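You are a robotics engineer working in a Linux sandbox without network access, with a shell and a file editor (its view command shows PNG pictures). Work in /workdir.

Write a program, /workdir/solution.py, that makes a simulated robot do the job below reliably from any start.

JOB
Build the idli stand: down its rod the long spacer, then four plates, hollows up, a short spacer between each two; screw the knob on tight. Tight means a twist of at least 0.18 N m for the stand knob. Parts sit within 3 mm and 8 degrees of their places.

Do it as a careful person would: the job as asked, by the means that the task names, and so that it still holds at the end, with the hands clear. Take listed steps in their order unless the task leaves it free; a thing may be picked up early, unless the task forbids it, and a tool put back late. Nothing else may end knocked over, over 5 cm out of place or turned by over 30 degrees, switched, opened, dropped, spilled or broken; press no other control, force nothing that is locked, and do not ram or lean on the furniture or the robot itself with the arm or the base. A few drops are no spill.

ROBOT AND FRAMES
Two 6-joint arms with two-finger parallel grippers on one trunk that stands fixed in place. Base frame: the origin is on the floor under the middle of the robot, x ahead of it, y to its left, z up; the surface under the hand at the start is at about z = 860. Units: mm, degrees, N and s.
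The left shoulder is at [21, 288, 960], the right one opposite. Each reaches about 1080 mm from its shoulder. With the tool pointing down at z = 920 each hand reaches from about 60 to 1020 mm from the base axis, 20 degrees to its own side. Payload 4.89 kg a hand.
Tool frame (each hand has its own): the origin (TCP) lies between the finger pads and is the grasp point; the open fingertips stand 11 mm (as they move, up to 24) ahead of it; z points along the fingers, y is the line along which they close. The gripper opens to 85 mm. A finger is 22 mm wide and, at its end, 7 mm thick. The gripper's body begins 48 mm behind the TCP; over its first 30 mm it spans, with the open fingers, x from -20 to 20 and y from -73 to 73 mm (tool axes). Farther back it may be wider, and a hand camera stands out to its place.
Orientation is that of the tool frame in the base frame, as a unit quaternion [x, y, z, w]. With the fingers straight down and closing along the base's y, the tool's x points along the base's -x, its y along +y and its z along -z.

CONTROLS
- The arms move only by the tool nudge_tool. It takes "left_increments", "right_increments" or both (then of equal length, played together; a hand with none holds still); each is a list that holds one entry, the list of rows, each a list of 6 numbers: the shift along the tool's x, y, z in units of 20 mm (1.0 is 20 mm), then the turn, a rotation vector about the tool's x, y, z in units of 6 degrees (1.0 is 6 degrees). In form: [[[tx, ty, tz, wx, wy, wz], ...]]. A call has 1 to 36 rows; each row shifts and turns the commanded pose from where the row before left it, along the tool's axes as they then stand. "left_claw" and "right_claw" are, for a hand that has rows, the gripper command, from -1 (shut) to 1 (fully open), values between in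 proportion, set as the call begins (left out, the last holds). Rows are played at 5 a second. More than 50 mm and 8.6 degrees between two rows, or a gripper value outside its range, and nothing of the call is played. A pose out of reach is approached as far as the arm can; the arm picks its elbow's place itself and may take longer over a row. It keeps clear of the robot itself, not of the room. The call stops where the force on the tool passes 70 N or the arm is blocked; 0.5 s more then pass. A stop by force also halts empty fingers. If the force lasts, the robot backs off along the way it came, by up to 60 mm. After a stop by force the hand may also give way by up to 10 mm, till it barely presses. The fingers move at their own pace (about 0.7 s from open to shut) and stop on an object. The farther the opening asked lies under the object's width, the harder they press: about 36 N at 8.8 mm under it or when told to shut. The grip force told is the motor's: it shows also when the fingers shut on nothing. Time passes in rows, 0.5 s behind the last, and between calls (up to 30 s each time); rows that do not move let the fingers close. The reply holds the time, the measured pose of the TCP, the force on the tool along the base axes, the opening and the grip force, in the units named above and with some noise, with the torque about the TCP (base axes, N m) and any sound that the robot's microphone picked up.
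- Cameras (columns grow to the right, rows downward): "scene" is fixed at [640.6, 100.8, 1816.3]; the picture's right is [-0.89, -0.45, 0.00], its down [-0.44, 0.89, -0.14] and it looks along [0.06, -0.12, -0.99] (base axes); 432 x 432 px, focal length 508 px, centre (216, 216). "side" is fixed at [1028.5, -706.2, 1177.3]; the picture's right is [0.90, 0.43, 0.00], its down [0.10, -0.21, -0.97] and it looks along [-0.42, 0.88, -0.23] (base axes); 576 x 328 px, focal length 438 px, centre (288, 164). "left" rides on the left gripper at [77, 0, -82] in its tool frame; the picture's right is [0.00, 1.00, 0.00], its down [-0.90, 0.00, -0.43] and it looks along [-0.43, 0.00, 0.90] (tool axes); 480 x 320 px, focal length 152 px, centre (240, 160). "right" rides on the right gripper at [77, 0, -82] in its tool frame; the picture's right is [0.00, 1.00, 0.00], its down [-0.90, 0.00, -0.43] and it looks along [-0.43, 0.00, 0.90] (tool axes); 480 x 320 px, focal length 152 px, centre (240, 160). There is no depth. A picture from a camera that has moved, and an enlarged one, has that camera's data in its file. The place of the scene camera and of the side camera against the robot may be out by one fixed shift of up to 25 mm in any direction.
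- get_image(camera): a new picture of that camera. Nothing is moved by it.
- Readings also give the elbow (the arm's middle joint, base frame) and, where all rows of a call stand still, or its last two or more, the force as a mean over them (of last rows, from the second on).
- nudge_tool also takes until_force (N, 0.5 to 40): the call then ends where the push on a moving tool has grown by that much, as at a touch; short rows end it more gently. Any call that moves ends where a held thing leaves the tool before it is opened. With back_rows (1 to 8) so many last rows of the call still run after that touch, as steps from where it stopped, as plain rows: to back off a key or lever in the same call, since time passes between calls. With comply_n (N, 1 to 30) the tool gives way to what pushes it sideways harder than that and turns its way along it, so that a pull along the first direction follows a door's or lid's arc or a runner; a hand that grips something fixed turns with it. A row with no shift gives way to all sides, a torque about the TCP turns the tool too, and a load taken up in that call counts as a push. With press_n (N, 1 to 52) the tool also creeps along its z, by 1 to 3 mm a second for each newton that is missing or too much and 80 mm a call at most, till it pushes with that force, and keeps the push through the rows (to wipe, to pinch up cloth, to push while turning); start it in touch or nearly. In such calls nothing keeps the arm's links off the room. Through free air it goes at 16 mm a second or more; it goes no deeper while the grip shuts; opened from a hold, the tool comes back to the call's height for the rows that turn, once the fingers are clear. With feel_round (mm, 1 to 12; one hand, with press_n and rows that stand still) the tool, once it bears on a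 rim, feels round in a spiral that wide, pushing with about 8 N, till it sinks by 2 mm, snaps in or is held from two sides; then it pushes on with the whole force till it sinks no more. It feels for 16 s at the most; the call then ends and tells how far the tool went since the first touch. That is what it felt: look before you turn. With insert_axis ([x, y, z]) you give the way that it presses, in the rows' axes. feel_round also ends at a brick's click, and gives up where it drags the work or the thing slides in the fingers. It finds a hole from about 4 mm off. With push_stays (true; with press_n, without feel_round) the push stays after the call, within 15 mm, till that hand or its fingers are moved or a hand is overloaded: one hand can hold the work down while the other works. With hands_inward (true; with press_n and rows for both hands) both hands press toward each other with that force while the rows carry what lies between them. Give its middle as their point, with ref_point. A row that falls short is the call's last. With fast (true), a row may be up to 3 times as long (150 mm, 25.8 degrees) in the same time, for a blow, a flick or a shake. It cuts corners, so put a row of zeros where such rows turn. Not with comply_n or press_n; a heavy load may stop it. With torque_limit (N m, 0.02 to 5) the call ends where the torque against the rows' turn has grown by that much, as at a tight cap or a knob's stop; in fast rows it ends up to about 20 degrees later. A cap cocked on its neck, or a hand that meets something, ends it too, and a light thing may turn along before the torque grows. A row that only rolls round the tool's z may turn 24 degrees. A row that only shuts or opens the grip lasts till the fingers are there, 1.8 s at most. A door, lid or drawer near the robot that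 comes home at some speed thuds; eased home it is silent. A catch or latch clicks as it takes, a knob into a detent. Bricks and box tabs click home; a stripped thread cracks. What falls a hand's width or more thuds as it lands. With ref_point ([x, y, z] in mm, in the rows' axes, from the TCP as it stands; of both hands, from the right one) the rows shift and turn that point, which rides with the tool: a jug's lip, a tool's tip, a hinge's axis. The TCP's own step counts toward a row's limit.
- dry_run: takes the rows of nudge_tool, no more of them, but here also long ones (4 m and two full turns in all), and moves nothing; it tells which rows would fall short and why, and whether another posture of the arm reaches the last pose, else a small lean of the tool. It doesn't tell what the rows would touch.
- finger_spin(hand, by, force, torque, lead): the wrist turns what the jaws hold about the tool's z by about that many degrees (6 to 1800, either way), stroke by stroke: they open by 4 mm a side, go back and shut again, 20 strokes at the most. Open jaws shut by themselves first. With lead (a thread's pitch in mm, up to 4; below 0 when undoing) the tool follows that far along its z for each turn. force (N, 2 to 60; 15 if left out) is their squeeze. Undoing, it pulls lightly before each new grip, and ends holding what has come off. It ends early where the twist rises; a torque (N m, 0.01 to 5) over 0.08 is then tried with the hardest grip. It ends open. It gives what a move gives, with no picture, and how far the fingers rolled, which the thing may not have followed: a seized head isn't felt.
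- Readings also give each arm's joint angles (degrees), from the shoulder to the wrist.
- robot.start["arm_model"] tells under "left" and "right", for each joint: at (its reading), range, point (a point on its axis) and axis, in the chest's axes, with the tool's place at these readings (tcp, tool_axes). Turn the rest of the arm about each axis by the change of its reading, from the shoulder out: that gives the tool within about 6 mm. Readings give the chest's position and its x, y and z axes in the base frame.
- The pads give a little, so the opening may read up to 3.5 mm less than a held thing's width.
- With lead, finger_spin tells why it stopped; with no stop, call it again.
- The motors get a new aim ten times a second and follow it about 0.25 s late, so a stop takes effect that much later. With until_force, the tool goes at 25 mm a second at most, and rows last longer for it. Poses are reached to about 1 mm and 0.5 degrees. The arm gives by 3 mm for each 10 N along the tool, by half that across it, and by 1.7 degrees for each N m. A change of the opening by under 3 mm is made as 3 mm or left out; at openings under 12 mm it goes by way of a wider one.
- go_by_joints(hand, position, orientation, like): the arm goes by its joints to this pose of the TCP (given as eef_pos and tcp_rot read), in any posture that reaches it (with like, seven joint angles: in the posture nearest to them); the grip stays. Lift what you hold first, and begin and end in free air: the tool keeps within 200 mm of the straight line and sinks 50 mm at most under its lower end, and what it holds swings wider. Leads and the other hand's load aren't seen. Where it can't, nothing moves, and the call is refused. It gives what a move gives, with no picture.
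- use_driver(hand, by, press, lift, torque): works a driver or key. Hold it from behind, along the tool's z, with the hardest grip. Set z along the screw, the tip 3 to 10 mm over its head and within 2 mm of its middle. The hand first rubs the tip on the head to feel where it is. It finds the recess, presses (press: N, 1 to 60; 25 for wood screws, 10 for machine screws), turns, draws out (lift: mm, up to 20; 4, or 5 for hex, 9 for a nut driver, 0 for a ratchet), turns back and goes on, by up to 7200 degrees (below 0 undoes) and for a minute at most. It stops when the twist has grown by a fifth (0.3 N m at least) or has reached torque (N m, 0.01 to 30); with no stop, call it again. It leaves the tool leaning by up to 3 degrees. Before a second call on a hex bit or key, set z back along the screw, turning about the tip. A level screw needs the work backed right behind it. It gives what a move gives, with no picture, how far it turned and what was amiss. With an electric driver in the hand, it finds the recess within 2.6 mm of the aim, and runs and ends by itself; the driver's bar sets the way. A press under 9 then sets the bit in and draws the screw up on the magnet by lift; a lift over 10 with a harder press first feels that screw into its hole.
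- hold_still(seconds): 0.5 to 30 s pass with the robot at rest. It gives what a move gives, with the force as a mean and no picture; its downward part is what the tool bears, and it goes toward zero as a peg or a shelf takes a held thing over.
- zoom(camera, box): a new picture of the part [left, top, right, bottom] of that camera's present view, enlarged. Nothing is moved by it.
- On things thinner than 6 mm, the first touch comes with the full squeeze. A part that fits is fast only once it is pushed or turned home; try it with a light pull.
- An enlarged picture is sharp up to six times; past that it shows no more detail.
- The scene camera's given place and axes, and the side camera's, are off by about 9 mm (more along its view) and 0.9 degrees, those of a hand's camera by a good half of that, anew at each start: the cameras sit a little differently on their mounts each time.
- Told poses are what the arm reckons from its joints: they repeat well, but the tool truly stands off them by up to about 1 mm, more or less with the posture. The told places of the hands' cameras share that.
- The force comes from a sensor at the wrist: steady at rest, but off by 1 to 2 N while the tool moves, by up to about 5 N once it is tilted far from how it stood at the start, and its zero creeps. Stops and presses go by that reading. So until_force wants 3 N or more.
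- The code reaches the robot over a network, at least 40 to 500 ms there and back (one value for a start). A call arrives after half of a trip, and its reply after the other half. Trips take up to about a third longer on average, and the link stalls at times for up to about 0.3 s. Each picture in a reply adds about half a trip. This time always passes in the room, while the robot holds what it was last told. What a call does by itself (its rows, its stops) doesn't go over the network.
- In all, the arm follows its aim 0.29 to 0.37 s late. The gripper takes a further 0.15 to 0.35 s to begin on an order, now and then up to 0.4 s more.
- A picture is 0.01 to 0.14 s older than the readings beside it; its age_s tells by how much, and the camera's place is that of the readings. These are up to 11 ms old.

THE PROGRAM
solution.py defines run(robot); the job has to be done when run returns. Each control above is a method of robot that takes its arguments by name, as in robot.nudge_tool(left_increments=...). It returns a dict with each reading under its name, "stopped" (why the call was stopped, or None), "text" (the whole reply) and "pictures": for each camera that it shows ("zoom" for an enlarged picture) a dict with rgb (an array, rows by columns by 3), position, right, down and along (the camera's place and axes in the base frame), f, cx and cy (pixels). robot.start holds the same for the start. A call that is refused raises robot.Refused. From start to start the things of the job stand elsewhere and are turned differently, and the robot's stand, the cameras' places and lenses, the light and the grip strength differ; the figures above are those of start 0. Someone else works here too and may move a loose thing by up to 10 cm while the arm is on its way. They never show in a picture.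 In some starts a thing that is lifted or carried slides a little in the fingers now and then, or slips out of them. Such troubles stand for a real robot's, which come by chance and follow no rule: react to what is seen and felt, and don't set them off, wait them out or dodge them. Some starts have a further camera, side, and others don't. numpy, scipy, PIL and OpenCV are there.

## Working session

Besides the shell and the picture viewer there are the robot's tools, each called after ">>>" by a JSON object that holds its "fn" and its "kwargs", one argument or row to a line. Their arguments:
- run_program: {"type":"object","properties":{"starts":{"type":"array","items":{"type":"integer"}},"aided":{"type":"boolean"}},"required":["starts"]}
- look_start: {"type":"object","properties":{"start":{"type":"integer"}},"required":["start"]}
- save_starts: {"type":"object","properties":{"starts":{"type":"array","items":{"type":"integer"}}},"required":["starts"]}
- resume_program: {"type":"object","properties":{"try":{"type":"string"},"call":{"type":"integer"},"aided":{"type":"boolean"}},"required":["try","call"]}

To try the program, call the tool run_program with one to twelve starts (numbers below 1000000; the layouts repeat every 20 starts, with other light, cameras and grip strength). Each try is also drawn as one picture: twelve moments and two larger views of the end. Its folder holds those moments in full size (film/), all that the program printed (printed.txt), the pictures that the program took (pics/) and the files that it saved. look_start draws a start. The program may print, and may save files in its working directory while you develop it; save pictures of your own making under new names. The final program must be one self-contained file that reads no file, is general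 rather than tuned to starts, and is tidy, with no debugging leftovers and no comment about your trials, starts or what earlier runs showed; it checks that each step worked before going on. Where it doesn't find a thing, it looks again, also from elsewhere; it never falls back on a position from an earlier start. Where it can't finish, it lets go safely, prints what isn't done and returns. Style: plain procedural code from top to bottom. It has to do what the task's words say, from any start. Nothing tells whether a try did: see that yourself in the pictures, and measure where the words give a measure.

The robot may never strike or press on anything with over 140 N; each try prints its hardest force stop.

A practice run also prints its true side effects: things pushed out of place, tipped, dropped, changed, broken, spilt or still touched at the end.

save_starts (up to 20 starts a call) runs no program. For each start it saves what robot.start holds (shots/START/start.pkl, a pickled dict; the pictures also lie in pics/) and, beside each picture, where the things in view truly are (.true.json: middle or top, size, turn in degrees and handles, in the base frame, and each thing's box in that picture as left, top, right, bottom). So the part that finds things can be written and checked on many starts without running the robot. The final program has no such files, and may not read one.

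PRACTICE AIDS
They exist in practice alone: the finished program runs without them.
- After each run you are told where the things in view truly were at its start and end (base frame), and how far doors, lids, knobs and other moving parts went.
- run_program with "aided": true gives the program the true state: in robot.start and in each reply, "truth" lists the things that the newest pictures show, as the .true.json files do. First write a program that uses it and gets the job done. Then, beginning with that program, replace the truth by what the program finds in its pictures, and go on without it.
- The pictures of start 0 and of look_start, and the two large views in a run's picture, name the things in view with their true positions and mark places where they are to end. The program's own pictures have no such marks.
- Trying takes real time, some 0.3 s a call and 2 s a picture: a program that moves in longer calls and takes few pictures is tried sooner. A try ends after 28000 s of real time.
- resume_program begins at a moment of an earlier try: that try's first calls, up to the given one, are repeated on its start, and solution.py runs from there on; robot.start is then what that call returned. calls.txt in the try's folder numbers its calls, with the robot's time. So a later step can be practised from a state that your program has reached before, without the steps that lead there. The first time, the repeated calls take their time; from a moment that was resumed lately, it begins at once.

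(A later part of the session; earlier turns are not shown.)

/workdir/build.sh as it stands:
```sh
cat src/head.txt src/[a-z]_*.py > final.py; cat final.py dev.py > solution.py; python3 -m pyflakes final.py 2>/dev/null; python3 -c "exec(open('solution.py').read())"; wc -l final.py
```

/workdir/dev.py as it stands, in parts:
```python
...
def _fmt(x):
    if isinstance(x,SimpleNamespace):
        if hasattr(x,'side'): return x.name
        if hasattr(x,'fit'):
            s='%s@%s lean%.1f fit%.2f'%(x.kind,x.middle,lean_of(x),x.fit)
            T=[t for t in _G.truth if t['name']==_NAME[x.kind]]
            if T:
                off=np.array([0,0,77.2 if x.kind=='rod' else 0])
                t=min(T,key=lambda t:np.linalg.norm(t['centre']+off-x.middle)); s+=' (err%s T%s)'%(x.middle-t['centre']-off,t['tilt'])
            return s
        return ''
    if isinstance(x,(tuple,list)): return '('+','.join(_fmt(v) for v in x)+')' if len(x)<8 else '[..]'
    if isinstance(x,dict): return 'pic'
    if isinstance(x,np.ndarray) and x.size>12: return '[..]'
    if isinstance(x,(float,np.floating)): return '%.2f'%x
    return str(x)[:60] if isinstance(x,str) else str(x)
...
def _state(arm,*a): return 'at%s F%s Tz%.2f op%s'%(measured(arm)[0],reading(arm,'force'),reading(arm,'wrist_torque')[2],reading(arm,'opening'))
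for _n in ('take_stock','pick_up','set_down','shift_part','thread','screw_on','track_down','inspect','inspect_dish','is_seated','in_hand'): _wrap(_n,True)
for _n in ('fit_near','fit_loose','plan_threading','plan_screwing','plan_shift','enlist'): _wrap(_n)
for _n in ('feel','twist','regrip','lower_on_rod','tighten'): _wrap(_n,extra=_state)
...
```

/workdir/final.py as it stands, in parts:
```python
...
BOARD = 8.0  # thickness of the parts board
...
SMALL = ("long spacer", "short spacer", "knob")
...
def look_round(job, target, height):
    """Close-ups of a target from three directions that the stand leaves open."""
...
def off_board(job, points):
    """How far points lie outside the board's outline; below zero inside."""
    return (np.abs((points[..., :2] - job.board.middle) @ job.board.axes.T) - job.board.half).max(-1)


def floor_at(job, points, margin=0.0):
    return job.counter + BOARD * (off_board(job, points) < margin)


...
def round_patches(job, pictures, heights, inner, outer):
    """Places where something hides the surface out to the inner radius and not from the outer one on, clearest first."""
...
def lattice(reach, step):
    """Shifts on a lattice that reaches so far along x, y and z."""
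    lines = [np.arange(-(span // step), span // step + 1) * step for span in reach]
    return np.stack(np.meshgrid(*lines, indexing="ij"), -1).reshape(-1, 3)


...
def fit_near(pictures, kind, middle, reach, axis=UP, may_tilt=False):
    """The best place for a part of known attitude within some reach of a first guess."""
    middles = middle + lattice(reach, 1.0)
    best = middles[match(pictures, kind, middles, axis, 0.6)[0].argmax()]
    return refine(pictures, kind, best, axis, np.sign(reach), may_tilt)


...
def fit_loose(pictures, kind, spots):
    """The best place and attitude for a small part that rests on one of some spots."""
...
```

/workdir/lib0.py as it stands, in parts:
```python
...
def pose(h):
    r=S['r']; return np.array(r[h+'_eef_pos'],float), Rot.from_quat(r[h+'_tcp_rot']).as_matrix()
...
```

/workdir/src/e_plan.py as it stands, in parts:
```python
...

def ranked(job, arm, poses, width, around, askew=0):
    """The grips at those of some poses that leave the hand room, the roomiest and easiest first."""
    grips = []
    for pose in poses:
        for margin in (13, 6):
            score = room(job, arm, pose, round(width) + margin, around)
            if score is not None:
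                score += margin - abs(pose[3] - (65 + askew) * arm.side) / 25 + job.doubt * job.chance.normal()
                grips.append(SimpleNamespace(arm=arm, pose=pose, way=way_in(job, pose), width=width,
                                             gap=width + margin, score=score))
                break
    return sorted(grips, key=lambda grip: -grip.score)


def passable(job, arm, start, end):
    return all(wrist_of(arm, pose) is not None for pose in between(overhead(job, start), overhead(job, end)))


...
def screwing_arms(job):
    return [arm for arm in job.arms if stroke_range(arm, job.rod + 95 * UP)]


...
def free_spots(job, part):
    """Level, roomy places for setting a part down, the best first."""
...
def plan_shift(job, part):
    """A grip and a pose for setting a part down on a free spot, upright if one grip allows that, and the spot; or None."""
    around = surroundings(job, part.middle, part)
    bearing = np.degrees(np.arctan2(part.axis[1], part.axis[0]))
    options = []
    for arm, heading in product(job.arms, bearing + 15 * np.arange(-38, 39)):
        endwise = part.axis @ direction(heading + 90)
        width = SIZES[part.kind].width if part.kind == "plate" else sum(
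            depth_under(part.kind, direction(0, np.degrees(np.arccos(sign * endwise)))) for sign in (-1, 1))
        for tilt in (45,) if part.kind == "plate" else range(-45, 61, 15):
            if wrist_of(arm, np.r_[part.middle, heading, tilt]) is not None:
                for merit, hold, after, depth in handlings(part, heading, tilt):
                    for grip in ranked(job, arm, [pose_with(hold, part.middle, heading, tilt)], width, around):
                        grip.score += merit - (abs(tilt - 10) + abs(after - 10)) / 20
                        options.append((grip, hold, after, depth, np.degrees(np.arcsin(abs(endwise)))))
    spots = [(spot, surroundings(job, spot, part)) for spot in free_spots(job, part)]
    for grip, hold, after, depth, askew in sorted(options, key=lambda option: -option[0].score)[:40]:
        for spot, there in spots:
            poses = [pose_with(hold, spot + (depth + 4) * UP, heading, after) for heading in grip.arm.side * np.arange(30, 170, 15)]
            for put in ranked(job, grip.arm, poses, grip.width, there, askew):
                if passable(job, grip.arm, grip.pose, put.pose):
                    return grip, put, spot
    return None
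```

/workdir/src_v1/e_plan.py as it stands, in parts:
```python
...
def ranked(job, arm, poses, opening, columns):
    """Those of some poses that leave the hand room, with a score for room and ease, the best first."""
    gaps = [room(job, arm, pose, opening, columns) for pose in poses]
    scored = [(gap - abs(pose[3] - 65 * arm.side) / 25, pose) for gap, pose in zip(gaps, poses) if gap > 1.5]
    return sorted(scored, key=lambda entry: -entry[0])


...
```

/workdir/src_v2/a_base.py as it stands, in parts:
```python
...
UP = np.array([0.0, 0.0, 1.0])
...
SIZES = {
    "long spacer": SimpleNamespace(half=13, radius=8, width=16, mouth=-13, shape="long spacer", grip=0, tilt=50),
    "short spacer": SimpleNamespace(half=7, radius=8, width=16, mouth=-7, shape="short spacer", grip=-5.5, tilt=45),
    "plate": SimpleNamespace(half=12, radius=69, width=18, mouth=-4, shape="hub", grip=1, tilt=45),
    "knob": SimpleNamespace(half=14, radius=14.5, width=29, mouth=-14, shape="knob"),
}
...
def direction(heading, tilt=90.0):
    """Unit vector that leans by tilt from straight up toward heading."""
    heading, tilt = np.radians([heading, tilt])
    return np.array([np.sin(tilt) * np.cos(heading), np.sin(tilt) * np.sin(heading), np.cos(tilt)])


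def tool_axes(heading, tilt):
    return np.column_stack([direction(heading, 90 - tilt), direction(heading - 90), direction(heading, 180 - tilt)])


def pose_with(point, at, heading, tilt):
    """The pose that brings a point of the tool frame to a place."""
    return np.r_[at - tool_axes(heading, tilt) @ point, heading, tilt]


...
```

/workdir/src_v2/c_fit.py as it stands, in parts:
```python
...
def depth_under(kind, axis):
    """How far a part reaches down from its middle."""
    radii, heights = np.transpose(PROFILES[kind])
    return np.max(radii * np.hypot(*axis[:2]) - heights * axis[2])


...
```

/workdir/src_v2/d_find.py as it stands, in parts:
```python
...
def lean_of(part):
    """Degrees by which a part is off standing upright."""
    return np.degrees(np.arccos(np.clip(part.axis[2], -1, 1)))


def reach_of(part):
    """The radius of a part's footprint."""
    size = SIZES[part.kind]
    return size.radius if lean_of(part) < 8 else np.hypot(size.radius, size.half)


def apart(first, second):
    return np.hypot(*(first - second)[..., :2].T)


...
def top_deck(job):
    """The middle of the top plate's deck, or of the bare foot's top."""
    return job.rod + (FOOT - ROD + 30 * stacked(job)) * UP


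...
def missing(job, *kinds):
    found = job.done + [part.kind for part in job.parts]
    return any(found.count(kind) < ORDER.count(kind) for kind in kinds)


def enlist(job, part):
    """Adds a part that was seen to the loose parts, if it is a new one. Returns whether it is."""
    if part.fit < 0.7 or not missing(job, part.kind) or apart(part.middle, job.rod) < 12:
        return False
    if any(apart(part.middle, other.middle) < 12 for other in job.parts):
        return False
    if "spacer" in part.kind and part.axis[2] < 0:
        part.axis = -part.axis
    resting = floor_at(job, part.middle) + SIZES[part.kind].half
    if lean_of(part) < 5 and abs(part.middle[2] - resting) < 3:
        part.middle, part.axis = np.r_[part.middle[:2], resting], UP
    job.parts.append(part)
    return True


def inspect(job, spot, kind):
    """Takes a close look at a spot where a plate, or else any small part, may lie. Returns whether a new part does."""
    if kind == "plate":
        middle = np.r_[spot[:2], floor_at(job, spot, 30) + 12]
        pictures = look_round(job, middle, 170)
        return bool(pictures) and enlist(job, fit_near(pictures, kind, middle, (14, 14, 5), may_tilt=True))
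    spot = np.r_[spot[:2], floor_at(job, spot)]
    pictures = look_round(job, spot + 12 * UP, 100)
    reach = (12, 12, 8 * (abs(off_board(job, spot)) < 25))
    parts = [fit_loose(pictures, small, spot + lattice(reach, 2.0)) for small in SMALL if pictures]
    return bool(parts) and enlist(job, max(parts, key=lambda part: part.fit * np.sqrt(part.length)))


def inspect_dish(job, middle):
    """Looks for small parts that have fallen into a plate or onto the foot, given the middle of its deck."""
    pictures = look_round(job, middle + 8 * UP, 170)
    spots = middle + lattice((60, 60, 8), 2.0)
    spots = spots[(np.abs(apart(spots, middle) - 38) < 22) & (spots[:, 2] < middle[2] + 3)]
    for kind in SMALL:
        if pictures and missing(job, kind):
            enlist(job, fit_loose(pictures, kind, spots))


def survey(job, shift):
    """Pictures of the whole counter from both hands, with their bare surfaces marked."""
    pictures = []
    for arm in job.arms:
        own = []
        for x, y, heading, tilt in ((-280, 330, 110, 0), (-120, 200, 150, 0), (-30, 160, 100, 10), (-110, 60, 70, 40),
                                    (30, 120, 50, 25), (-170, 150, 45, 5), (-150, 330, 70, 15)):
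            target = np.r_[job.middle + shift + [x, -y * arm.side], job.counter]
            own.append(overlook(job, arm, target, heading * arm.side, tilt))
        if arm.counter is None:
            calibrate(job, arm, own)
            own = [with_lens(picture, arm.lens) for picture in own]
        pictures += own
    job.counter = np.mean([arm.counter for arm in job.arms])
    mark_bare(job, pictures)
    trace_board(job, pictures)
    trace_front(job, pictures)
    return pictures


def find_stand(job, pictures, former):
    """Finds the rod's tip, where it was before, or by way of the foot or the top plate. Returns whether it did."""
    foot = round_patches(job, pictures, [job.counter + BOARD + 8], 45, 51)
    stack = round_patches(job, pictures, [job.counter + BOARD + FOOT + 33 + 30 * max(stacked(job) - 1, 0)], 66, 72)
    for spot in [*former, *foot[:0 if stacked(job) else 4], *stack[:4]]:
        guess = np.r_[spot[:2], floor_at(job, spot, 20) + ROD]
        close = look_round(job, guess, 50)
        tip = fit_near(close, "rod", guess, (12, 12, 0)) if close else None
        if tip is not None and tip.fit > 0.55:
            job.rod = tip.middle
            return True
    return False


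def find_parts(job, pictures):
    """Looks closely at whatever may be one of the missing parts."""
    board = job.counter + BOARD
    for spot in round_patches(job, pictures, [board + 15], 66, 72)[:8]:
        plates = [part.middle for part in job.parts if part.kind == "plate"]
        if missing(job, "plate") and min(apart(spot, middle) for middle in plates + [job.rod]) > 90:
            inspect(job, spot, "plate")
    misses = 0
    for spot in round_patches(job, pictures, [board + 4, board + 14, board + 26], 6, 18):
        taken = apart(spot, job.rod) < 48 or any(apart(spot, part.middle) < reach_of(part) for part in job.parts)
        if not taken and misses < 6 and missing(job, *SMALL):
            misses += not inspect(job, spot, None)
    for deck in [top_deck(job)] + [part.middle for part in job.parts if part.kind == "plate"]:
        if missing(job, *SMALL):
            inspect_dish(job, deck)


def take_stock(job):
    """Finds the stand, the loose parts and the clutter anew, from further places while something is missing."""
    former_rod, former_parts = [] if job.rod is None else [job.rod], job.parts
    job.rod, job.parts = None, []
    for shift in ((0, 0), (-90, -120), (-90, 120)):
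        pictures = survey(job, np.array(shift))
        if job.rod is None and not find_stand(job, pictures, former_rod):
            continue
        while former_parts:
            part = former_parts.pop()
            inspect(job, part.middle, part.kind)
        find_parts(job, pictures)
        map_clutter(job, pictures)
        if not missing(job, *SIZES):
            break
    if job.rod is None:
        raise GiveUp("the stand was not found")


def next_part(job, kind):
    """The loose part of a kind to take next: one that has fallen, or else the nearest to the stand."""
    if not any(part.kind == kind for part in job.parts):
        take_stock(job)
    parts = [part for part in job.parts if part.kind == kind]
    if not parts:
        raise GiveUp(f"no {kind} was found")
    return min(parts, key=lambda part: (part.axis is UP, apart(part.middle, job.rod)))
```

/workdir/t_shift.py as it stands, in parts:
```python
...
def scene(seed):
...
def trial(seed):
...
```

```bash
cd /workdir && cat t_plan.py t_dbg.py; nproc; cat > t_dbg.py <<'EOF'
from t_shift import *
seed=int(sys.argv[1]); print(trial(seed))
s,job,p,where=scene(seed)
print(job.rod,[a.name for a in screwing_arms(job)],p.axis)
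print(free_spots(job,p))
EOF
OMP_NUM_THREADS=1 python3 t_dbg.py 33;OMP_NUM_THREADS=1 python3 t_dbg.py 17;OMP_NUM_THREADS=1 python3 t_dbg.py 28
```

```text
from ld import *
import copy
J=pickle.load(open('data/jobs.pkl','rb'))
def fresh(s):
    job=copy.deepcopy(J[s]); job.doubt=0; job.chance=np.random.default_rng(0)
    for p in job.parts: p.axis=UP
    return job
def G(g): return None if g is None else '%s %s gap%.0f sc%.1f'%(g.arm.name,np.round(g.pose),g.gap,g.score)
if __name__=='__main__':
  for s in J:
    job=fresh(s); t=time.time(); out=[]
    for kind in ORDER:
        part=min([p for p in job.parts if p.kind==kind],key=lambda p:apart(p.middle,job.rod))
        plan=plan_screwing(job,part) if kind=='knob' else plan_threading(job,part)
        out.append('%s:%s'%(kind[:5],'NONE' if plan is None else '%s%d/%d(%d)'%(plan[0].arm.name[0],plan[0].pose[3],plan[0].gap-plan[0].width,plan[0].score)))
        job.parts=[p for p in job.parts if p is not part]; job.done.append(kind)
    print(s,' '.join(out),'%.0fs'%(time.time()-t))
from t_plan import *
for s in (41,43,40,58,51):
    job=fresh(s); job.done=ORDER[:8]; job.parts=[p for p in job.parts if p.kind=='knob']; k=job.parts[0]
    print(s,job.rod,k.middle,[(a.name,np.round(a.base),[stroke_range(a,job.rod+h*UP) for h in (95,70)],wrist_of(a,np.r_[k.middle[:2],1085,60*a.side,0]) is not None) for a in job.arms])
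job=fresh(51); job.done=ORDER[:5]
p=[p for p in job.parts if p.kind=='plate' and p.middle[1]<0][0]; job.parts=[p]
ar=surroundings(job,p.middle,p)
for arm in job.arms:
  for h in arm.side*np.arange(0,130,10):
    pose=pose_with(CORNER,p.middle+UP,h,45); w=wrist_of(arm,pose)
    if w is None: continue
    b=hand_balls(31); m=np.vstack([pose[:3]+b[:,:3]@tool_axes(h,45).T,w]); B=np.c_[m,np.r_[b[:,3],[52]*4]]
    g=gaps_to(ar.firm,B,True); i,j=np.unravel_index(g.argmin(),g.shape)
    print(arm.name,h,room(job,arm,pose,31,ar),g.min().round(1),i,B[i],ar.firm[j])
2
33 s43 st8 knob free lean150 [692. -45. 884.] r145: [self r h129 t0>60 w28 g13] [self r h45 t15>15 w28 g13] [self r h59 t15>15 w28 g13] [self r h59 t15>15 w28 g13] [self r h59 t15>15 w28 g13] LOOP
[ 699.8   99.8 1020.9] ['left'] [-0.32  0.39 -0.87]
[array([575.  , -51.  , 859.89]), array([535.  , -51.  , 859.89]), array([535.  , -91.  , 859.89]), array([535.  , -11.  , 859.89]), array([535.  , 189.  , 859.89]), array([535.  , 229.  , 859.89]), array([575.  , 269.  , 859.89]), array([535.  , 269.  , 859.89]), array([575.  , 309.  , 859.89]), array([535.  , 309.  , 859.89]), array([575.  , 229.  , 859.89]), array([535.  , 349.  , 859.89])]
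17 s43 st8 knob top lean180 [ 720.  132. 1003.] r38: [self l h-114 t0>0 w28 g13] [self r h65 t45>-45 w28 g13] [self l h-29 t15>15 w28 g13] [self l h-60 t-30>60 w28 g13] OK4 4s
[ 699.8   99.8 1020.9] ['left'] [-0. -0. -1.]
[array([575.  , 269.  , 859.89]), array([535.  , 229.  , 859.89]), array([535.  , 189.  , 859.89]), array([575.  , 309.  , 859.89]), array([535.  , 269.  , 859.89]), array([575.  , -51.  , 859.89]), array([535.  , 309.  , 859.89]), array([535.  , -51.  , 859.89]), array([575.  , 229.  , 859.89]), array([535.  , 349.  , 859.89]), array([535.  , -91.  , 859.89]), array([735.  , 269.  , 867.89])]
28 s44 st6 short spacer top lean0 [628. -25. 966.] r38: [self l h-45 t45>45 w15 g13] OK1 2s
[ 599.6    0.  1020.9] ['left', 'right'] [ 0. -0.  1.]
[array([ 671.  , -183.  ,  867.94]), array([ 631.  , -223.  ,  867.94]), array([ 631.  , -183.  ,  867.94]), array([ 591.  , -223.  ,  867.94]), array([ 671.  , -223.  ,  867.94]), array([ 591.  , -183.  ,  867.94]), array([431.  ,  97.  , 859.94]), array([ 711.  , -143.  ,  867.94]), array([471.  , 137.  , 859.94]), array([431.  , 137.  , 859.94]), array([471.  , 177.  , 859.94]), array([ 711.  , -183.  ,  867.94])]
```

```bash
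cd /workdir && python3 - <<'EOF'
s=open('src/e_plan.py').read()
s=s.replace("def ranked(job, arm, poses, width, around, askew=0):","def ranked(job, arm, poses, width, around):")
s=s.replace("(65 + askew) * arm.side","65 * arm.side")
s=s.replace("options.append((grip, hold, after, depth, np.degrees(np.arcsin(abs(endwise)))))","options.append((grip, hold, after, depth))")
a=s.index("    for grip, hold, after, depth, askew in sorted")
s=s[:a]+'''    for grip, hold, after, depth in sorted(options, key=lambda option: -option[0].score)[:40]:
        axis = tool_axes(*grip.pose[3:]).T @ part.axis
        for spot, there in spots:
            poses = [pose_with(hold, spot + (depth + 4) * UP, heading, after)
                     for heading in grip.arm.side * np.arange(30, 170, 15)]
            # A part that will still be lying is easiest to take again with its top toward the robot.
            for put in sorted(ranked(job, grip.arm, poses, grip.width, there),
                              key=lambda put: 15 * tool_axes(*put.pose[3:])[0] @ axis - put.score):
                if passable(job, grip.arm, grip.pose, put.pose):
                    return grip, put, spot
    return None
'''
open('src/e_plan.py','w').write(s)
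EOF
OMP_NUM_THREADS=1 python3 t_shift.py 0 100
```

```text
0 s41 st8 knob free lean93 [ 840. -226.  874.] r290: [self r h148 t0>0 w28 g13] [self r h59 t45>-45 w28 g13] OK2 2s
1 s43 st4 short spacer free lean0 [691. -47. 875.] r147: OK0 0s
2 s51 st8 knob free lean93 [929. -52. 882.] r234: [self r h203 t-30>-30 w28 g13] [self r h165 t-30>60 w28 g13] OK2 2s
3 s40 st8 knob free lean150 [ 689. -221.  876.] r278: [self r h108 t15>-45 w28 g13] [self r h74 t45>-45 w28 g13] OK2 2s
4 s44 st8 knob edge lean150 [ 508. -117.  877.] r148: [self l h-106 t0>0 w28 g13] [self l h-75 t15>-45 w28 g13] [self r h60 t-30>60 w28 g13] OK3 3s
5 s58 st8 knob top lean180 [ 763.  164. 1004.] r38: [self l h-69 t0>0 w28 g13] [self l h-62 t45>-45 w28 g13] [self l h-89 t45>-45 w28 g13] OK3 3s
6 s52 st4 short spacer plate lean90 [755. 242. 876.] r264: [self l h-75 t-30>-30 w14 g13] [self r h165 t-45>45 w15 g13] OK2 3s
7 s54 st8 knob free lean150 [ 755. -175.  876.] r329: [self r h134 t15>-45 w28 g13] [self l h-120 t-30>60 w28 g13] OK2 2s
8 s41 st8 knob foot lean180 [818.  45. 882.] r68: FAIL
9 s43 st4 short spacer edge lean90 [613. 170. 868.] r112: [self l h-168 t-30>-30 w14 g13] [self l h-165 t-45>45 w15 g13] OK2 3s
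10 s51 st8 knob edge lean93 [ 659. -103.  874.] r222: [self r h87 t0>0 w28 g13] [self r h165 t-30>60 w28 g13] OK2 2s
11 s40 st0 long spacer free lean90 [748. -88. 876.] r138: [self r h36 t45>-45 w15 g13] OK1 1s
12 s44 st6 short spacer free lean90 [ 729. -318.  868.] r343: [self r h68 t-45>45 w15 g13] OK1 1s
13 s58 st8 knob edge lean150 [658. 280. 877.] r122: [self l h-256 t-15>45 w28 g13] [self l h-165 t-30>60 w28 g13] OK2 2s
14 s52 st0 long spacer edge lean90 [565. -86. 868.] r121: [self l h-174 t15>15 w26 g13] [self l h-165 t-45>45 w15 g13] OK2 2s
15 s54 st8 knob top lean0 [ 707.  112. 1003.] r38: OK0 0s
16 s41 st6 short spacer plate lean90 [832. -93. 876.] r165: [self r h167 t-30>-30 w17 g13] [self l h-165 t-45>45 w15 g13] OK2 2s
17 s43 st8 knob top lean180 [ 720.  132. 1003.] r38: [self l h-114 t0>0 w28 g13] [self r h65 t45>-45 w28 g13] [self l h-29 t15>15 w28 g13] [self l h-165 t-30>60 w28 g13] OK4 4s
18 s51 st8 knob foot lean67 [735.  31. 881.] r70: [self r h78 t60>60 w33 g13] [self l h-90 t30>-37 w28 g13] OK2 2s
19 s40 st6 short spacer foot lean0 [808.  21. 875.] r65: FAIL
20 s44 st8 knob free lean67 [ 507. -186.  874.] r208: [self r h43 t15>15 w28 g6] [self r h165 t-45>22 w28 g13] OK2 2s
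21 s58 st2 short spacer top lean90 [720. 176. 907.] r38: [self r h75 t15>15 w15 g6] [self r h59 t45>-45 w15 g13] OK2 3s
22 s52 st8 knob foot lean67 [673.  71. 882.] r74: [self l h-71 t60>60 w32 g13] [self l h-149 t-15>52 w28 g13] OK2 3s
23 s54 st0 long spacer hollow lean90 [676. 295. 877.] r147: [self l h-133 t15>15 w15 g6] [self l h-30 t-30>60 w15 g13] OK2 3s
24 s41 st4 short spacer foot lean90 [698.  86. 876.] r63: [self l h-39 t60>60 w14 g13] [self r h165 t-45>45 w15 g13] OK2 3s
25 s43 st6 short spacer free lean90 [674. -22. 876.] r124: [self r h77 t45>-45 w15 g13] OK1 1s
26 s51 st8 knob free lean0 [ 801. -252.  874.] r355: [self r h60 t-15>-14 w28 g13] OK1 1s
27 s40 st0 long spacer hollow lean90 [886. -91. 877.] r196: [self r h43 t15>15 w15 g6] [self r h164 t-45>45 w15 g13] OK2 3s
28 s44 st6 short spacer top lean0 [628. -25. 966.] r38: [self l h-45 t45>45 w15 g13] OK1 2s
29 s58 st8 knob free lean180 [772. -55. 882.] r256: [self r h36 t45>-45 w28 g13] [self l h-90 t-30>60 w28 g13] OK2 2s
30 s52 st0 long spacer hollow lean90 [829.  25. 877.] r181: [self l h-36 t45>45 w15 g13] [self l h-45 t45>-45 w15 g13] OK2 3s
31 s54 st6 short spacer edge lean90 [614. -86. 868.] r250: [self l h-172 t-30>-30 w14 g13] [self l h-165 t-45>45 w15 g13] OK2 3s
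32 s41 st8 knob free lean67 [ 696. -327.  873.] r381: [self r h135 t-45>22 w28 g13] OK1 1s
33 s43 st8 knob free lean150 [692. -45. 884.] r145: [self r h129 t0>60 w28 g13] [self r h165 t-30>60 w28 g13] OK2 2s
34 s51 st0 long spacer free lean90 [832.  -9. 875.] r136: [self l h-92 t45>-45 w15 g13] OK1 1s
35 s40 st0 long spacer foot lean90 [695.  65. 876.] r57: [self l h-173 t-30>-30 w26 g13] [self l h-74 t-45>45 w15 g13] OK2 3s
36 s44 st4 short spacer free lean0 [ 666. -137.  875.] r152: OK0 0s
37 s58 st0 long spacer hollow lean0 [880. 342. 882.] r193: OK0 0s
38 s52 st2 short spacer plate lean90 [800. 251. 876.] r292: [self l h-86 t-30>-30 w14 g13] [self l h-164 t-45>45 w15 g13] OK2 3s
39 s54 st8 knob free lean93 [ 519. -263.  874.] r450: [self r h95 t45>-45 w28 g13] OK1 1s
40 s41 st6 short spacer top lean90 [737.  14. 967.] r38: [self r h69 t15>15 w14 g13] [self r h75 t-30>60 w15 g13] OK2 3s
41 s43 st6 short spacer edge lean90 [613. -28. 868.] r154: [self r h166 t-30>-30 w14 g13] [self r h74 t45>-45 w15 g13] OK2 2s<string>:207: RuntimeWarning: invalid value encountered in arccos
multiprocessing.pool.RemoteTraceback: 
"""
Traceback (most recent call last):
  File "/workdir/t_shift.py", line 37, in trial
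    plan=plan_shift(job,o) if apart(o.middle,p.middle)<reach_of(o)+100 else None
         ~~~~~~~~~~^^^^^^^
  File "<string>", line 211, in plan_shift
  File "<string>", line 94, in ranked
ValueError: cannot convert float NaN to integer
"""

The above exception was the direct cause of the following exception:

Traceback (most recent call last):
  File "/workdir/t_shift.py", line 51, in <module>
    for r in P.imap(trial,range(int(sys.argv[1]),int(sys.argv[2]))): print(r,flush=True)
             ~~~~~~^^^^^^^^^^^^^^^^^^^^^^^^^^^^^^^^^^^^^^^^^^^^^^^^
ValueError: cannot convert float NaN to integer
```

```bash
cd /workdir && python3 - <<'EOF'
s=open('src/e_plan.py').read()
old=s[s.index("        endwise = part.axis @ direction(heading + 90)\n        width"):s.index("        for tilt in (45,) if part.kind")]
new='''        slant = np.degrees(np.arccos(np.clip(part.axis @ direction(heading + 90), -1, 1)))
        width = SIZES[part.kind].width
        if part.kind != "plate":
            width = depth_under(part.kind, direction(0, slant)) + depth_under(part.kind, -direction(0, slant))
'''
s=s.replace(old,new)
open('src/e_plan.py','w').write(s)
EOF
OMP_NUM_THREADS=1 python3 t_shift.py 42 160 | grep -v "OK[012] "
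```

```text
55 s54 st8 knob top lean180 [ 726.  122. 1003.] r38: [self l h-56 t0>0 w28 g13] [self l h-65 t45>-45 w28 g13] [self l h-90 t45>-45 w28 g13] OK3 4s
58 s51 st6 short spacer foot lean90 [792.  59. 875.] r59: FAIL
59 s40 st8 knob foot lean150 [775. 110. 884.] r65: [self l h-114 t45>45 w32 g13] [self l h-179 t-45>15 w28 g13] [self l h-165 t-30>60 w28 g13] OK3 3s
60 s44 st2 short spacer foot lean0 [662.  11. 875.] r63: FAIL
83 s40 st8 knob foot lean67 [814.  69. 881.] r66: FAIL
96 s41 st8 knob top lean150 [ 746.   12. 1005.] r38: [self l h-162 t-30>-30 w28 g6] [self l h-164 t-45>15 w28 g13] [self l h-165 t-30>60 w28 g13] OK3 3s
128 s41 st8 knob foot lean67 [811.  83. 881.] r69: FAIL
130 s51 st8 knob foot lean150 [751.  27. 884.] r71: [self r h63 t60>60 w31 g12] [self l h-90 t15>-45 w28 g13] [self l h-90 t45>-45 w28 g13] OK3 3s
139 s40 st4 short spacer foot lean90 [699.  23. 876.] r58: FAIL
143 s54 st8 knob foot lean180 [772. 139. 882.] r73: FAIL
159 s54 st8 knob top lean180 [ 666.  132. 1003.] r38: [self l h-155 t0>0 w28 g13] [self l h-61 t-30>60 w28 g13] [self l h-75 t-30>60 w28 g13] OK3 3s
```

```bash
cd /workdir && python3 - <<'EOF'
s=open('src/d_find.py').read()
a=s.index("    resting = floor_at(job, part.middle) + SIZES"); b=s.index("def survey(")
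s=s[:a]+'''    resting = floor_at(job, part.middle) + SIZES[part.kind].half
    part.fallen = lean_of(part) > 5 or abs(part.middle[2] - resting) > 3
    if not part.fallen:
        part.middle, part.axis = np.r_[part.middle[:2], resting], UP
    job.parts.append(part)
    return True


def find_small(job, pictures, spots):
    """Adds the small part that fits some pictures best on one of some spots. Returns whether a new one lies there."""
    for part in job.parts:
        spots = spots[apart(spots, part.middle) > 14]
    if not (pictures and len(spots)):
        return False
    parts = [fit_loose(pictures, kind, spots) for kind in SMALL]
    return enlist(job, max(parts, key=lambda part: part.fit * np.sqrt(part.length)))


def inspect(job, spot, kind=None, reach=12):
    """Takes a close look at a spot where a plate, or else any small part, may lie. Returns whether a new part does."""
    if kind == "plate":
        middle = np.r_[spot[:2], floor_at(job, spot, 30) + 12]
        pictures = look_round(job, middle, 170)
        return bool(pictures) and enlist(job, fit_near(pictures, kind, middle, (14, 14, 5), may_tilt=True))
    spot = np.r_[spot[:2], floor_at(job, spot)]
    spots = spot + lattice((reach, reach, 8 * (abs(off_board(job, spot)) < reach + 13)), 2.0)
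    return find_small(job, look_round(job, spot + 12 * UP, 100), spots[apart(spots, job.rod) > 50])


def inspect_dish(job, middle):
    """Looks for a small part that has fallen into a plate or onto the foot, given the middle of its deck."""
    spots = middle + lattice((60, 60, 12), 2.0)
    spots = spots[(np.abs(apart(spots, middle) - 38) < 22) & (spots[:, 2] < middle[2] + 3)]
    find_small(job, look_round(job, middle + 8 * UP, 170), spots)


'''+s[b:]
a=s.index("def find_parts("); b=s.index("def take_stock(")
s=s[:a]+'''def find_parts(job, pictures, empty):
    """Looks closely at whatever may be one of the missing parts, but for the spots that are known to be empty."""
    board = job.counter + BOARD
    for spot in round_patches(job, pictures, [board + 15], 66, 72)[:8]:
        plates = [part.middle for part in job.parts if part.kind == "plate"]
        if missing(job, "plate") and min(apart(spot, middle) for middle in plates + [job.rod]) > 90:
            inspect(job, spot, "plate")
    limit = len(empty) + 6
    for spot in round_patches(job, pictures, [board + 4, board + 14, board + 26], 6, 18):
        known = [(job.rod, 48)] + [(part.middle, reach_of(part)) for part in job.parts] + [(seen, 8) for seen in empty]
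        new = all(apart(spot, middle) > radius for middle, radius in known)
        if new and len(empty) < limit and missing(job, *SMALL) and not inspect(job, spot):
            empty.append(spot)
    for deck in [top_deck(job)] + [part.middle for part in job.parts if part.kind == "plate"]:
        if missing(job, *SMALL):
            inspect_dish(job, deck)
    for heading in range(0, 360, 45):
        if missing(job, *SMALL):
            inspect(job, job.rod + 66 * direction(heading), reach=26)


'''+s[b:]
s=s.replace("job.rod, job.parts = None, []","job.rod, job.parts, empty = None, [], []")
s=s.replace("        find_parts(job, pictures)\n","        find_parts(job, pictures, empty)\n")
s=s.replace("(part.axis is UP, apart","(not part.fallen, apart")
s=s.replace("tip = fit_near(close, \"rod\", guess, (12, 12, 0)) if close else None\n        if tip is not None and tip.fit > 0.55:","tip = fit_near(close, \"rod\", guess, (12, 12, 0)) if close else None\n        if tip is not None and tip.fit > 0.5:")
open('src/d_find.py','w').write(s)
s=open('dev.py').read()
s=s.replace("        return ''\n","        if hasattr(x,'gap'): return '<%s %s way%s w%.0f g%.0f sc%.0f>'%(x.arm.name,x.pose,x.way,x.width,x.gap,x.score)\n        return ''\n")
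s=s.replace("'take_stock','pick_up',","'take_stock','pick_up','reach_round',")
s=s.replace("for _n in ('fit_near',","for _n in ('fit_near','next_part',")
open('dev.py','w').write(s)
EOF
sh build.sh; grep -n "^.\{126,\}" final.py
```

```text
1230 final.py
```

>>> {"fn": "run_program", "kwargs": {
  "starts": [43,40,41,51,60,78],
  "aided": true
}}

```text
start 43: the program ran to its end; ended at 1282 s after 578 calls; force stops 0; side effects: none; picture: runs/016_start43/film.png
truly, at the start (base frame, mm): long spacer middle [725.0, 10.0, 881.0], turned -90.0 degrees; idli plate middle [700.0, 275.0, 880.0], turned -90.0 degrees; short spacer middle [665.0, -50.0, 875.0], turned -90.0 degrees; idli plate middle [850.0, 275.0, 880.0], turned -65.0 degrees; short spacer middle [673.0, -106.0, 875.0], turned -63.0 degrees; idli plate middle [850.0, 100.0, 880.0], turned -40.0 degrees; short spacer middle [665.0, 10.0, 875.0], turned -90.0 degrees; idli plate middle [850.0, -75.0, 880.0], turned -15.0 degrees; stand knob middle [636.0, -211.0, 874.0], turned 166.0 degrees; coconut half middle [690.0, -340.0, 885.0], turned -90.0 degrees; idli stand foot middle [700.0, 100.0, 944.0], turned -90.0 degrees; peanut meal bowl middle [650.0, -440.0, 879.0], turned -90.0 degrees; blue parts board middle [775.0, 100.0, 864.0], turned -90.0 degrees; coconut scraper crank middle [910.0, -277.0, 970.0], turned to 0.0 degrees (shut 0.0, open 360.0)
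truly, at the end (base frame, mm): long spacer middle [701.0, 100.0, 893.0], turned -93.0 degrees; idli plate middle [701.0, 100.0, 940.0], turned -81.0 degrees; short spacer middle [701.0, 100.0, 959.0], turned -117.0 degrees; idli plate middle [701.0, 100.0, 1000.0], turned -83.0 degrees; short spacer middle [701.0, 100.0, 989.0], turned -61.0 degrees; idli plate middle [701.0, 100.0, 910.0], turned -36.0 degrees; short spacer middle [700.0, 100.0, 929.0], turned -106.0 degrees; idli plate middle [701.0, 100.0, 970.0], turned 10.0 degrees; stand knob middle [701.0, 100.0, 1026.0], turned 148.0 degrees; peanut meal bowl middle [650.0, -440.0, 879.0], turned -90.0 degrees; coconut half middle [690.0, -340.0, 885.0], turned -90.0 degrees
truly, parts that move: coconut scraper crank turns from 0 (shut) to 360 (open) degrees: 0 at the start, 0 to 0 on the way, 0 at the end; lime press lever turns from 0 (shut) to 100 (open) degrees: 100 at the start, 100 to 100 on the way, 100 at the end; coffee mill crank turns from 0 (shut) to 360 (open) degrees: 0 at the start, 0 to 0 on the way, 0 at the end; puri press lid turns from 0 (shut) to 100 (open) degrees: 100 at the start, 100 to 100 on the way, 100 at the end
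The stand is built; its knob took a twist of 0.27 N m.
cpu 27

start 40: the program ran to its end; ended at 1219 s after 508 calls; force stops 0; side effects: none; picture: runs/016_start40/film.png
truly, at the start (base frame, mm): long spacer middle [775.0, -40.0, 881.0], turned -90.0 degrees; idli plate middle [750.0, 225.0, 880.0], turned -90.0 degrees; short spacer middle [732.0, -90.0, 875.0], turned -52.0 degrees; idli plate middle [907.0, 229.0, 880.0], turned -177.0 degrees; short spacer middle [723.0, -152.0, 875.0], turned -132.0 degrees; idli plate middle [900.0, 50.0, 880.0], turned -40.0 degrees; short spacer middle [722.0, -26.0, 875.0], turned -104.0 degrees; idli plate middle [900.0, -125.0, 880.0], turned -15.0 degrees; stand knob middle [730.0, -201.0, 882.0], turned 51.0 degrees; coconut half middle [740.0, -390.0, 885.0], turned -90.0 degrees; peanut meal bowl middle [700.0, -490.0, 879.0], turned -90.0 degrees; idli stand foot middle [750.0, 50.0, 944.0], turned -90.0 degrees
truly, at the end (base frame, mm): long spacer middle [749.0, 49.0, 893.0], turned -96.0 degrees; idli plate middle [749.0, 49.0, 940.0], turned -85.0 degrees; short spacer middle [749.0, 49.0, 959.0], turned -56.0 degrees; idli plate middle [750.0, 49.0, 1000.0], turned 150.0 degrees; short spacer middle [749.0, 49.0, 989.0], turned -130.0 degrees; idli plate middle [749.0, 50.0, 910.0], turned -39.0 degrees; short spacer middle [749.0, 49.0, 929.0], turned -114.0 degrees; idli plate middle [749.0, 49.0, 970.0], turned -53.0 degrees; stand knob middle [749.0, 49.0, 1026.0], turned 22.0 degrees; peanut meal bowl middle [700.0, -490.0, 879.0], turned -90.0 degrees
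truly, parts that move: coconut scraper crank turns from 0 (shut) to 360 (open) degrees: 0 at the start, 0 to 0 on the way, 0 at the end; coffee mill crank turns from 0 (shut) to 360 (open) degrees: 0 at the start, 0 to 0 on the way, 0 at the end
The stand is built; its knob took a twist of 0.22 N m.
cpu 21

start 41: the program ran to its end; ended at 1201 s after 483 calls; force stops 0; side effects: none; picture: runs/016_start41/film.png
truly, at the start (base frame, mm): long spacer middle [775.0, -40.0, 881.0], turned -90.0 degrees; idli plate middle [750.0, 225.0, 880.0], turned -90.0 degrees; short spacer middle [712.0, -92.0, 875.0], turned 83.0 degrees; idli plate middle [900.0, 225.0, 880.0], turned -65.0 degrees; short spacer middle [715.0, -160.0, 875.0], turned -90.0 degrees; idli plate middle [900.0, 50.0, 880.0], turned -40.0 degrees; short spacer middle [698.0, -32.0, 875.0], turned -14.0 degrees; idli plate middle [900.0, -125.0, 880.0], turned -15.0 degrees; stand knob middle [755.0, -162.0, 882.0], turned 169.0 degrees; coconut half middle [740.0, -390.0, 885.0], turned -90.0 degrees; idli stand foot middle [750.0, 50.0, 944.0], turned -90.0 degrees; peanut meal bowl middle [700.0, -490.0, 879.0], turned -90.0 degrees
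truly, at the end (base frame, mm): long spacer middle [750.0, 50.0, 893.0], turned -88.0 degrees; idli plate middle [750.0, 50.0, 940.0], turned -74.0 degrees; short spacer middle [750.0, 49.0, 959.0], turned 111.0 degrees; idli plate middle [750.0, 50.0, 1000.0], turned -86.0 degrees; short spacer middle [750.0, 50.0, 989.0], turned -44.0 degrees; idli plate middle [750.0, 49.0, 910.0], turned -30.0 degrees; short spacer middle [750.0, 50.0, 929.0], turned 14.0 degrees; idli plate middle [750.0, 50.0, 970.0], turned -43.0 degrees; stand knob middle [750.0, 49.0, 1026.0], turned 167.0 degrees; peanut meal bowl middle [700.0, -490.0, 879.0], turned -90.0 degrees
truly, parts that move: coconut scraper crank turns from 0 (shut) to 360 (open) degrees: 0 at the start, 0 to 0 on the way, 0 at the end; coffee mill crank turns from 0 (shut) to 360 (open) degrees: 0 at the start, 0 to 0 on the way, 0 at the end
The stand is built; its knob took a twist of 0.26 N m.
cpu 21

start 51: the program ran to its end; ended at 1327 s after 487 calls; force stops 0; side effects: none; picture: runs/016_start51/film.png
truly, at the start (base frame, mm): long spacer middle [775.0, 10.0, 881.0], turned -90.0 degrees; idli plate middle [750.0, 275.0, 880.0], turned -90.0 degrees; short spacer middle [715.0, -50.0, 875.0], turned -90.0 degrees; idli plate middle [900.0, 275.0, 880.0], turned -65.0 degrees; short spacer middle [715.0, -110.0, 875.0], turned -90.0 degrees; idli plate middle [900.0, 100.0, 880.0], turned -40.0 degrees; short spacer middle [733.0, -4.0, 875.0], turned 104.0 degrees; idli plate middle [900.0, -75.0, 880.0], turned -15.0 degrees; stand knob middle [767.0, -155.0, 882.0], turned 76.0 degrees; coconut half middle [740.0, -340.0, 885.0], turned -90.0 degrees; idli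 stand foot middle [750.0, 100.0, 944.0], turned -90.0 degrees; peanut meal bowl middle [700.0, -440.0, 879.0], turned -90.0 degrees
truly, at the end (base frame, mm): long spacer middle [750.0, 100.0, 893.0], turned -68.0 degrees; idli plate middle [750.0, 100.0, 940.0], turned -85.0 degrees; short spacer middle [750.0, 100.0, 959.0], turned -108.0 degrees; idli plate middle [750.0, 100.0, 970.0], turned -104.0 degrees; short spacer middle [749.0, 100.0, 989.0], turned -84.0 degrees; idli plate middle [750.0, 101.0, 910.0], turned -38.0 degrees; short spacer middle [749.0, 100.0, 929.0], turned 94.0 degrees; idli plate middle [750.0, 100.0, 1000.0], turned -46.0 degrees; stand knob middle [750.0, 100.0, 1026.0], turned 79.0 degrees; peanut meal bowl middle [700.0, -440.0, 879.0], turned -90.0 degrees
truly, parts that move: coconut scraper crank turns from 0 (shut) to 360 (open) degrees: 0 at the start, 0 to 0 on the way, 0 at the end; lime press lever turns from 0 (shut) to 100 (open) degrees: 100 at the start, 100 to 100 on the way, 100 at the end; coffee mill crank turns from 0 (shut) to 360 (open) degrees: 0 at the start, 0 to 0 on the way, 0 at the end; puri press lid turns from 0 (shut) to 100 (open) degrees: 100 at the start, 100 to 100 on the way, 100 at the end
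The stand is built; its knob took a twist of 0.26 N m.
cpu 21

start 60: the program ran to its end; ended at 1245 s after 491 calls; force stops 0; side effects: none; picture: runs/016_start60/film.png
truly, at the start (base frame, mm): long spacer middle [775.0, -40.0, 881.0], turned -90.0 degrees; idli plate middle [750.0, 225.0, 880.0], turned -90.0 degrees; short spacer middle [732.0, -90.0, 875.0], turned -52.0 degrees; idli plate middle [907.0, 229.0, 880.0], turned -177.0 degrees; short spacer middle [723.0, -152.0, 875.0], turned -132.0 degrees; idli plate middle [900.0, 50.0, 880.0], turned -40.0 degrees; short spacer middle [722.0, -26.0, 875.0], turned -104.0 degrees; idli plate middle [900.0, -125.0, 880.0], turned -15.0 degrees; stand knob middle [730.0, -201.0, 882.0], turned 51.0 degrees; coconut half middle [740.0, -390.0, 885.0], turned -90.0 degrees; peanut meal bowl middle [700.0, -490.0, 879.0], turned -90.0 degrees; idli stand foot middle [750.0, 50.0, 944.0], turned -90.0 degrees; coconut scraper crank middle [960.0, -327.0, 970.0], turned to 0.0 degrees (shut 0.0, open 360.0)
truly, at the end (base frame, mm): long spacer middle [751.0, 51.0, 893.0], turned -102.0 degrees; idli plate middle [751.0, 51.0, 940.0], turned -88.0 degrees; short spacer middle [750.0, 51.0, 959.0], turned -58.0 degrees; idli plate middle [751.0, 50.0, 1000.0], turned 136.0 degrees; short spacer middle [750.0, 51.0, 989.0], turned -135.0 degrees; idli plate middle [751.0, 51.0, 910.0], turned -44.0 degrees; short spacer middle [750.0, 51.0, 929.0], turned -119.0 degrees; idli plate middle [751.0, 51.0, 970.0], turned -58.0 degrees; stand knob middle [751.0, 51.0, 1026.0], turned 11.0 degrees; peanut meal bowl middle [700.0, -490.0, 879.0], turned -90.0 degrees
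truly, parts that move: coconut scraper crank turns from 0 (shut) to 360 (open) degrees: 0 at the start, 0 to 0 on the way, 0 at the end; lime press lever turns from 0 (shut) to 100 (open) degrees: 100 at the start, 100 to 100 on the way, 100 at the end; coffee mill crank turns from 0 (shut) to 360 (open) degrees: 0 at the start, 0 to 0 on the way, 0 at the end; puri press lid turns from 0 (shut) to 100 (open) degrees: 100 at the start, 100 to 100 on the way, 100 at the end
The stand is built; its knob took a twist of 0.25 N m.
cpu 21

start 78: the program ran to its end; ended at 1823 s after 690 calls; force stops 0; side effects: none; picture: runs/016_start78/film.png
truly, at the start (base frame, mm): long spacer middle [775.0, 110.0, 881.0], turned -90.0 degrees; idli plate middle [750.0, 375.0, 880.0], turned -90.0 degrees; short spacer middle [724.0, 37.0, 875.0], turned -46.0 degrees; idli plate middle [900.0, 375.0, 880.0], turned -65.0 degrees; short spacer middle [715.0, -10.0, 875.0], turned -90.0 degrees; idli plate middle [900.0, 200.0, 880.0], turned -40.0 degrees; short spacer middle [725.0, 98.0, 875.0], turned -87.0 degrees; idli plate middle [900.0, 25.0, 880.0], turned -15.0 degrees; stand knob middle [767.0, -36.0, 882.0], turned 37.0 degrees; coconut half middle [740.0, -240.0, 885.0], turned -90.0 degrees; peanut meal bowl middle [700.0, -340.0, 879.0], turned -90.0 degrees; idli stand foot middle [750.0, 200.0, 944.0], turned -90.0 degrees; coconut scraper crank middle [960.0, -177.0, 970.0], turned to 0.0 degrees (shut 0.0, open 360.0)
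truly, at the end (base frame, mm): long spacer middle [751.0, 200.0, 893.0], turned -82.0 degrees; idli plate middle [751.0, 200.0, 940.0], turned -83.0 degrees; short spacer middle [751.0, 200.0, 959.0], turned -49.0 degrees; idli plate middle [751.0, 200.0, 970.0], turned -91.0 degrees; short spacer middle [751.0, 200.0, 989.0], turned -79.0 degrees; idli plate middle [751.0, 200.0, 910.0], turned -36.0 degrees; short spacer middle [751.0, 200.0, 929.0], turned -93.0 degrees; idli plate middle [751.0, 200.0, 1000.0], turned -49.0 degrees; stand knob middle [751.0, 200.0, 1026.0], turned 47.0 degrees
truly, parts that move: coconut scraper crank turns from 0 (shut) to 360 (open) degrees: 0 at the start, 0 to 0 on the way, 0 at the end; lime press lever turns from 0 (shut) to 100 (open) degrees: 100 at the start, 100 to 100 on the way, 100 at the end; coffee mill crank turns from 0 (shut) to 360 (open) degrees: 0 at the start, 0 to 0 on the way, 0 at the end
The stand is built; its knob took a twist of 0.26 N m.
cpu 36
```

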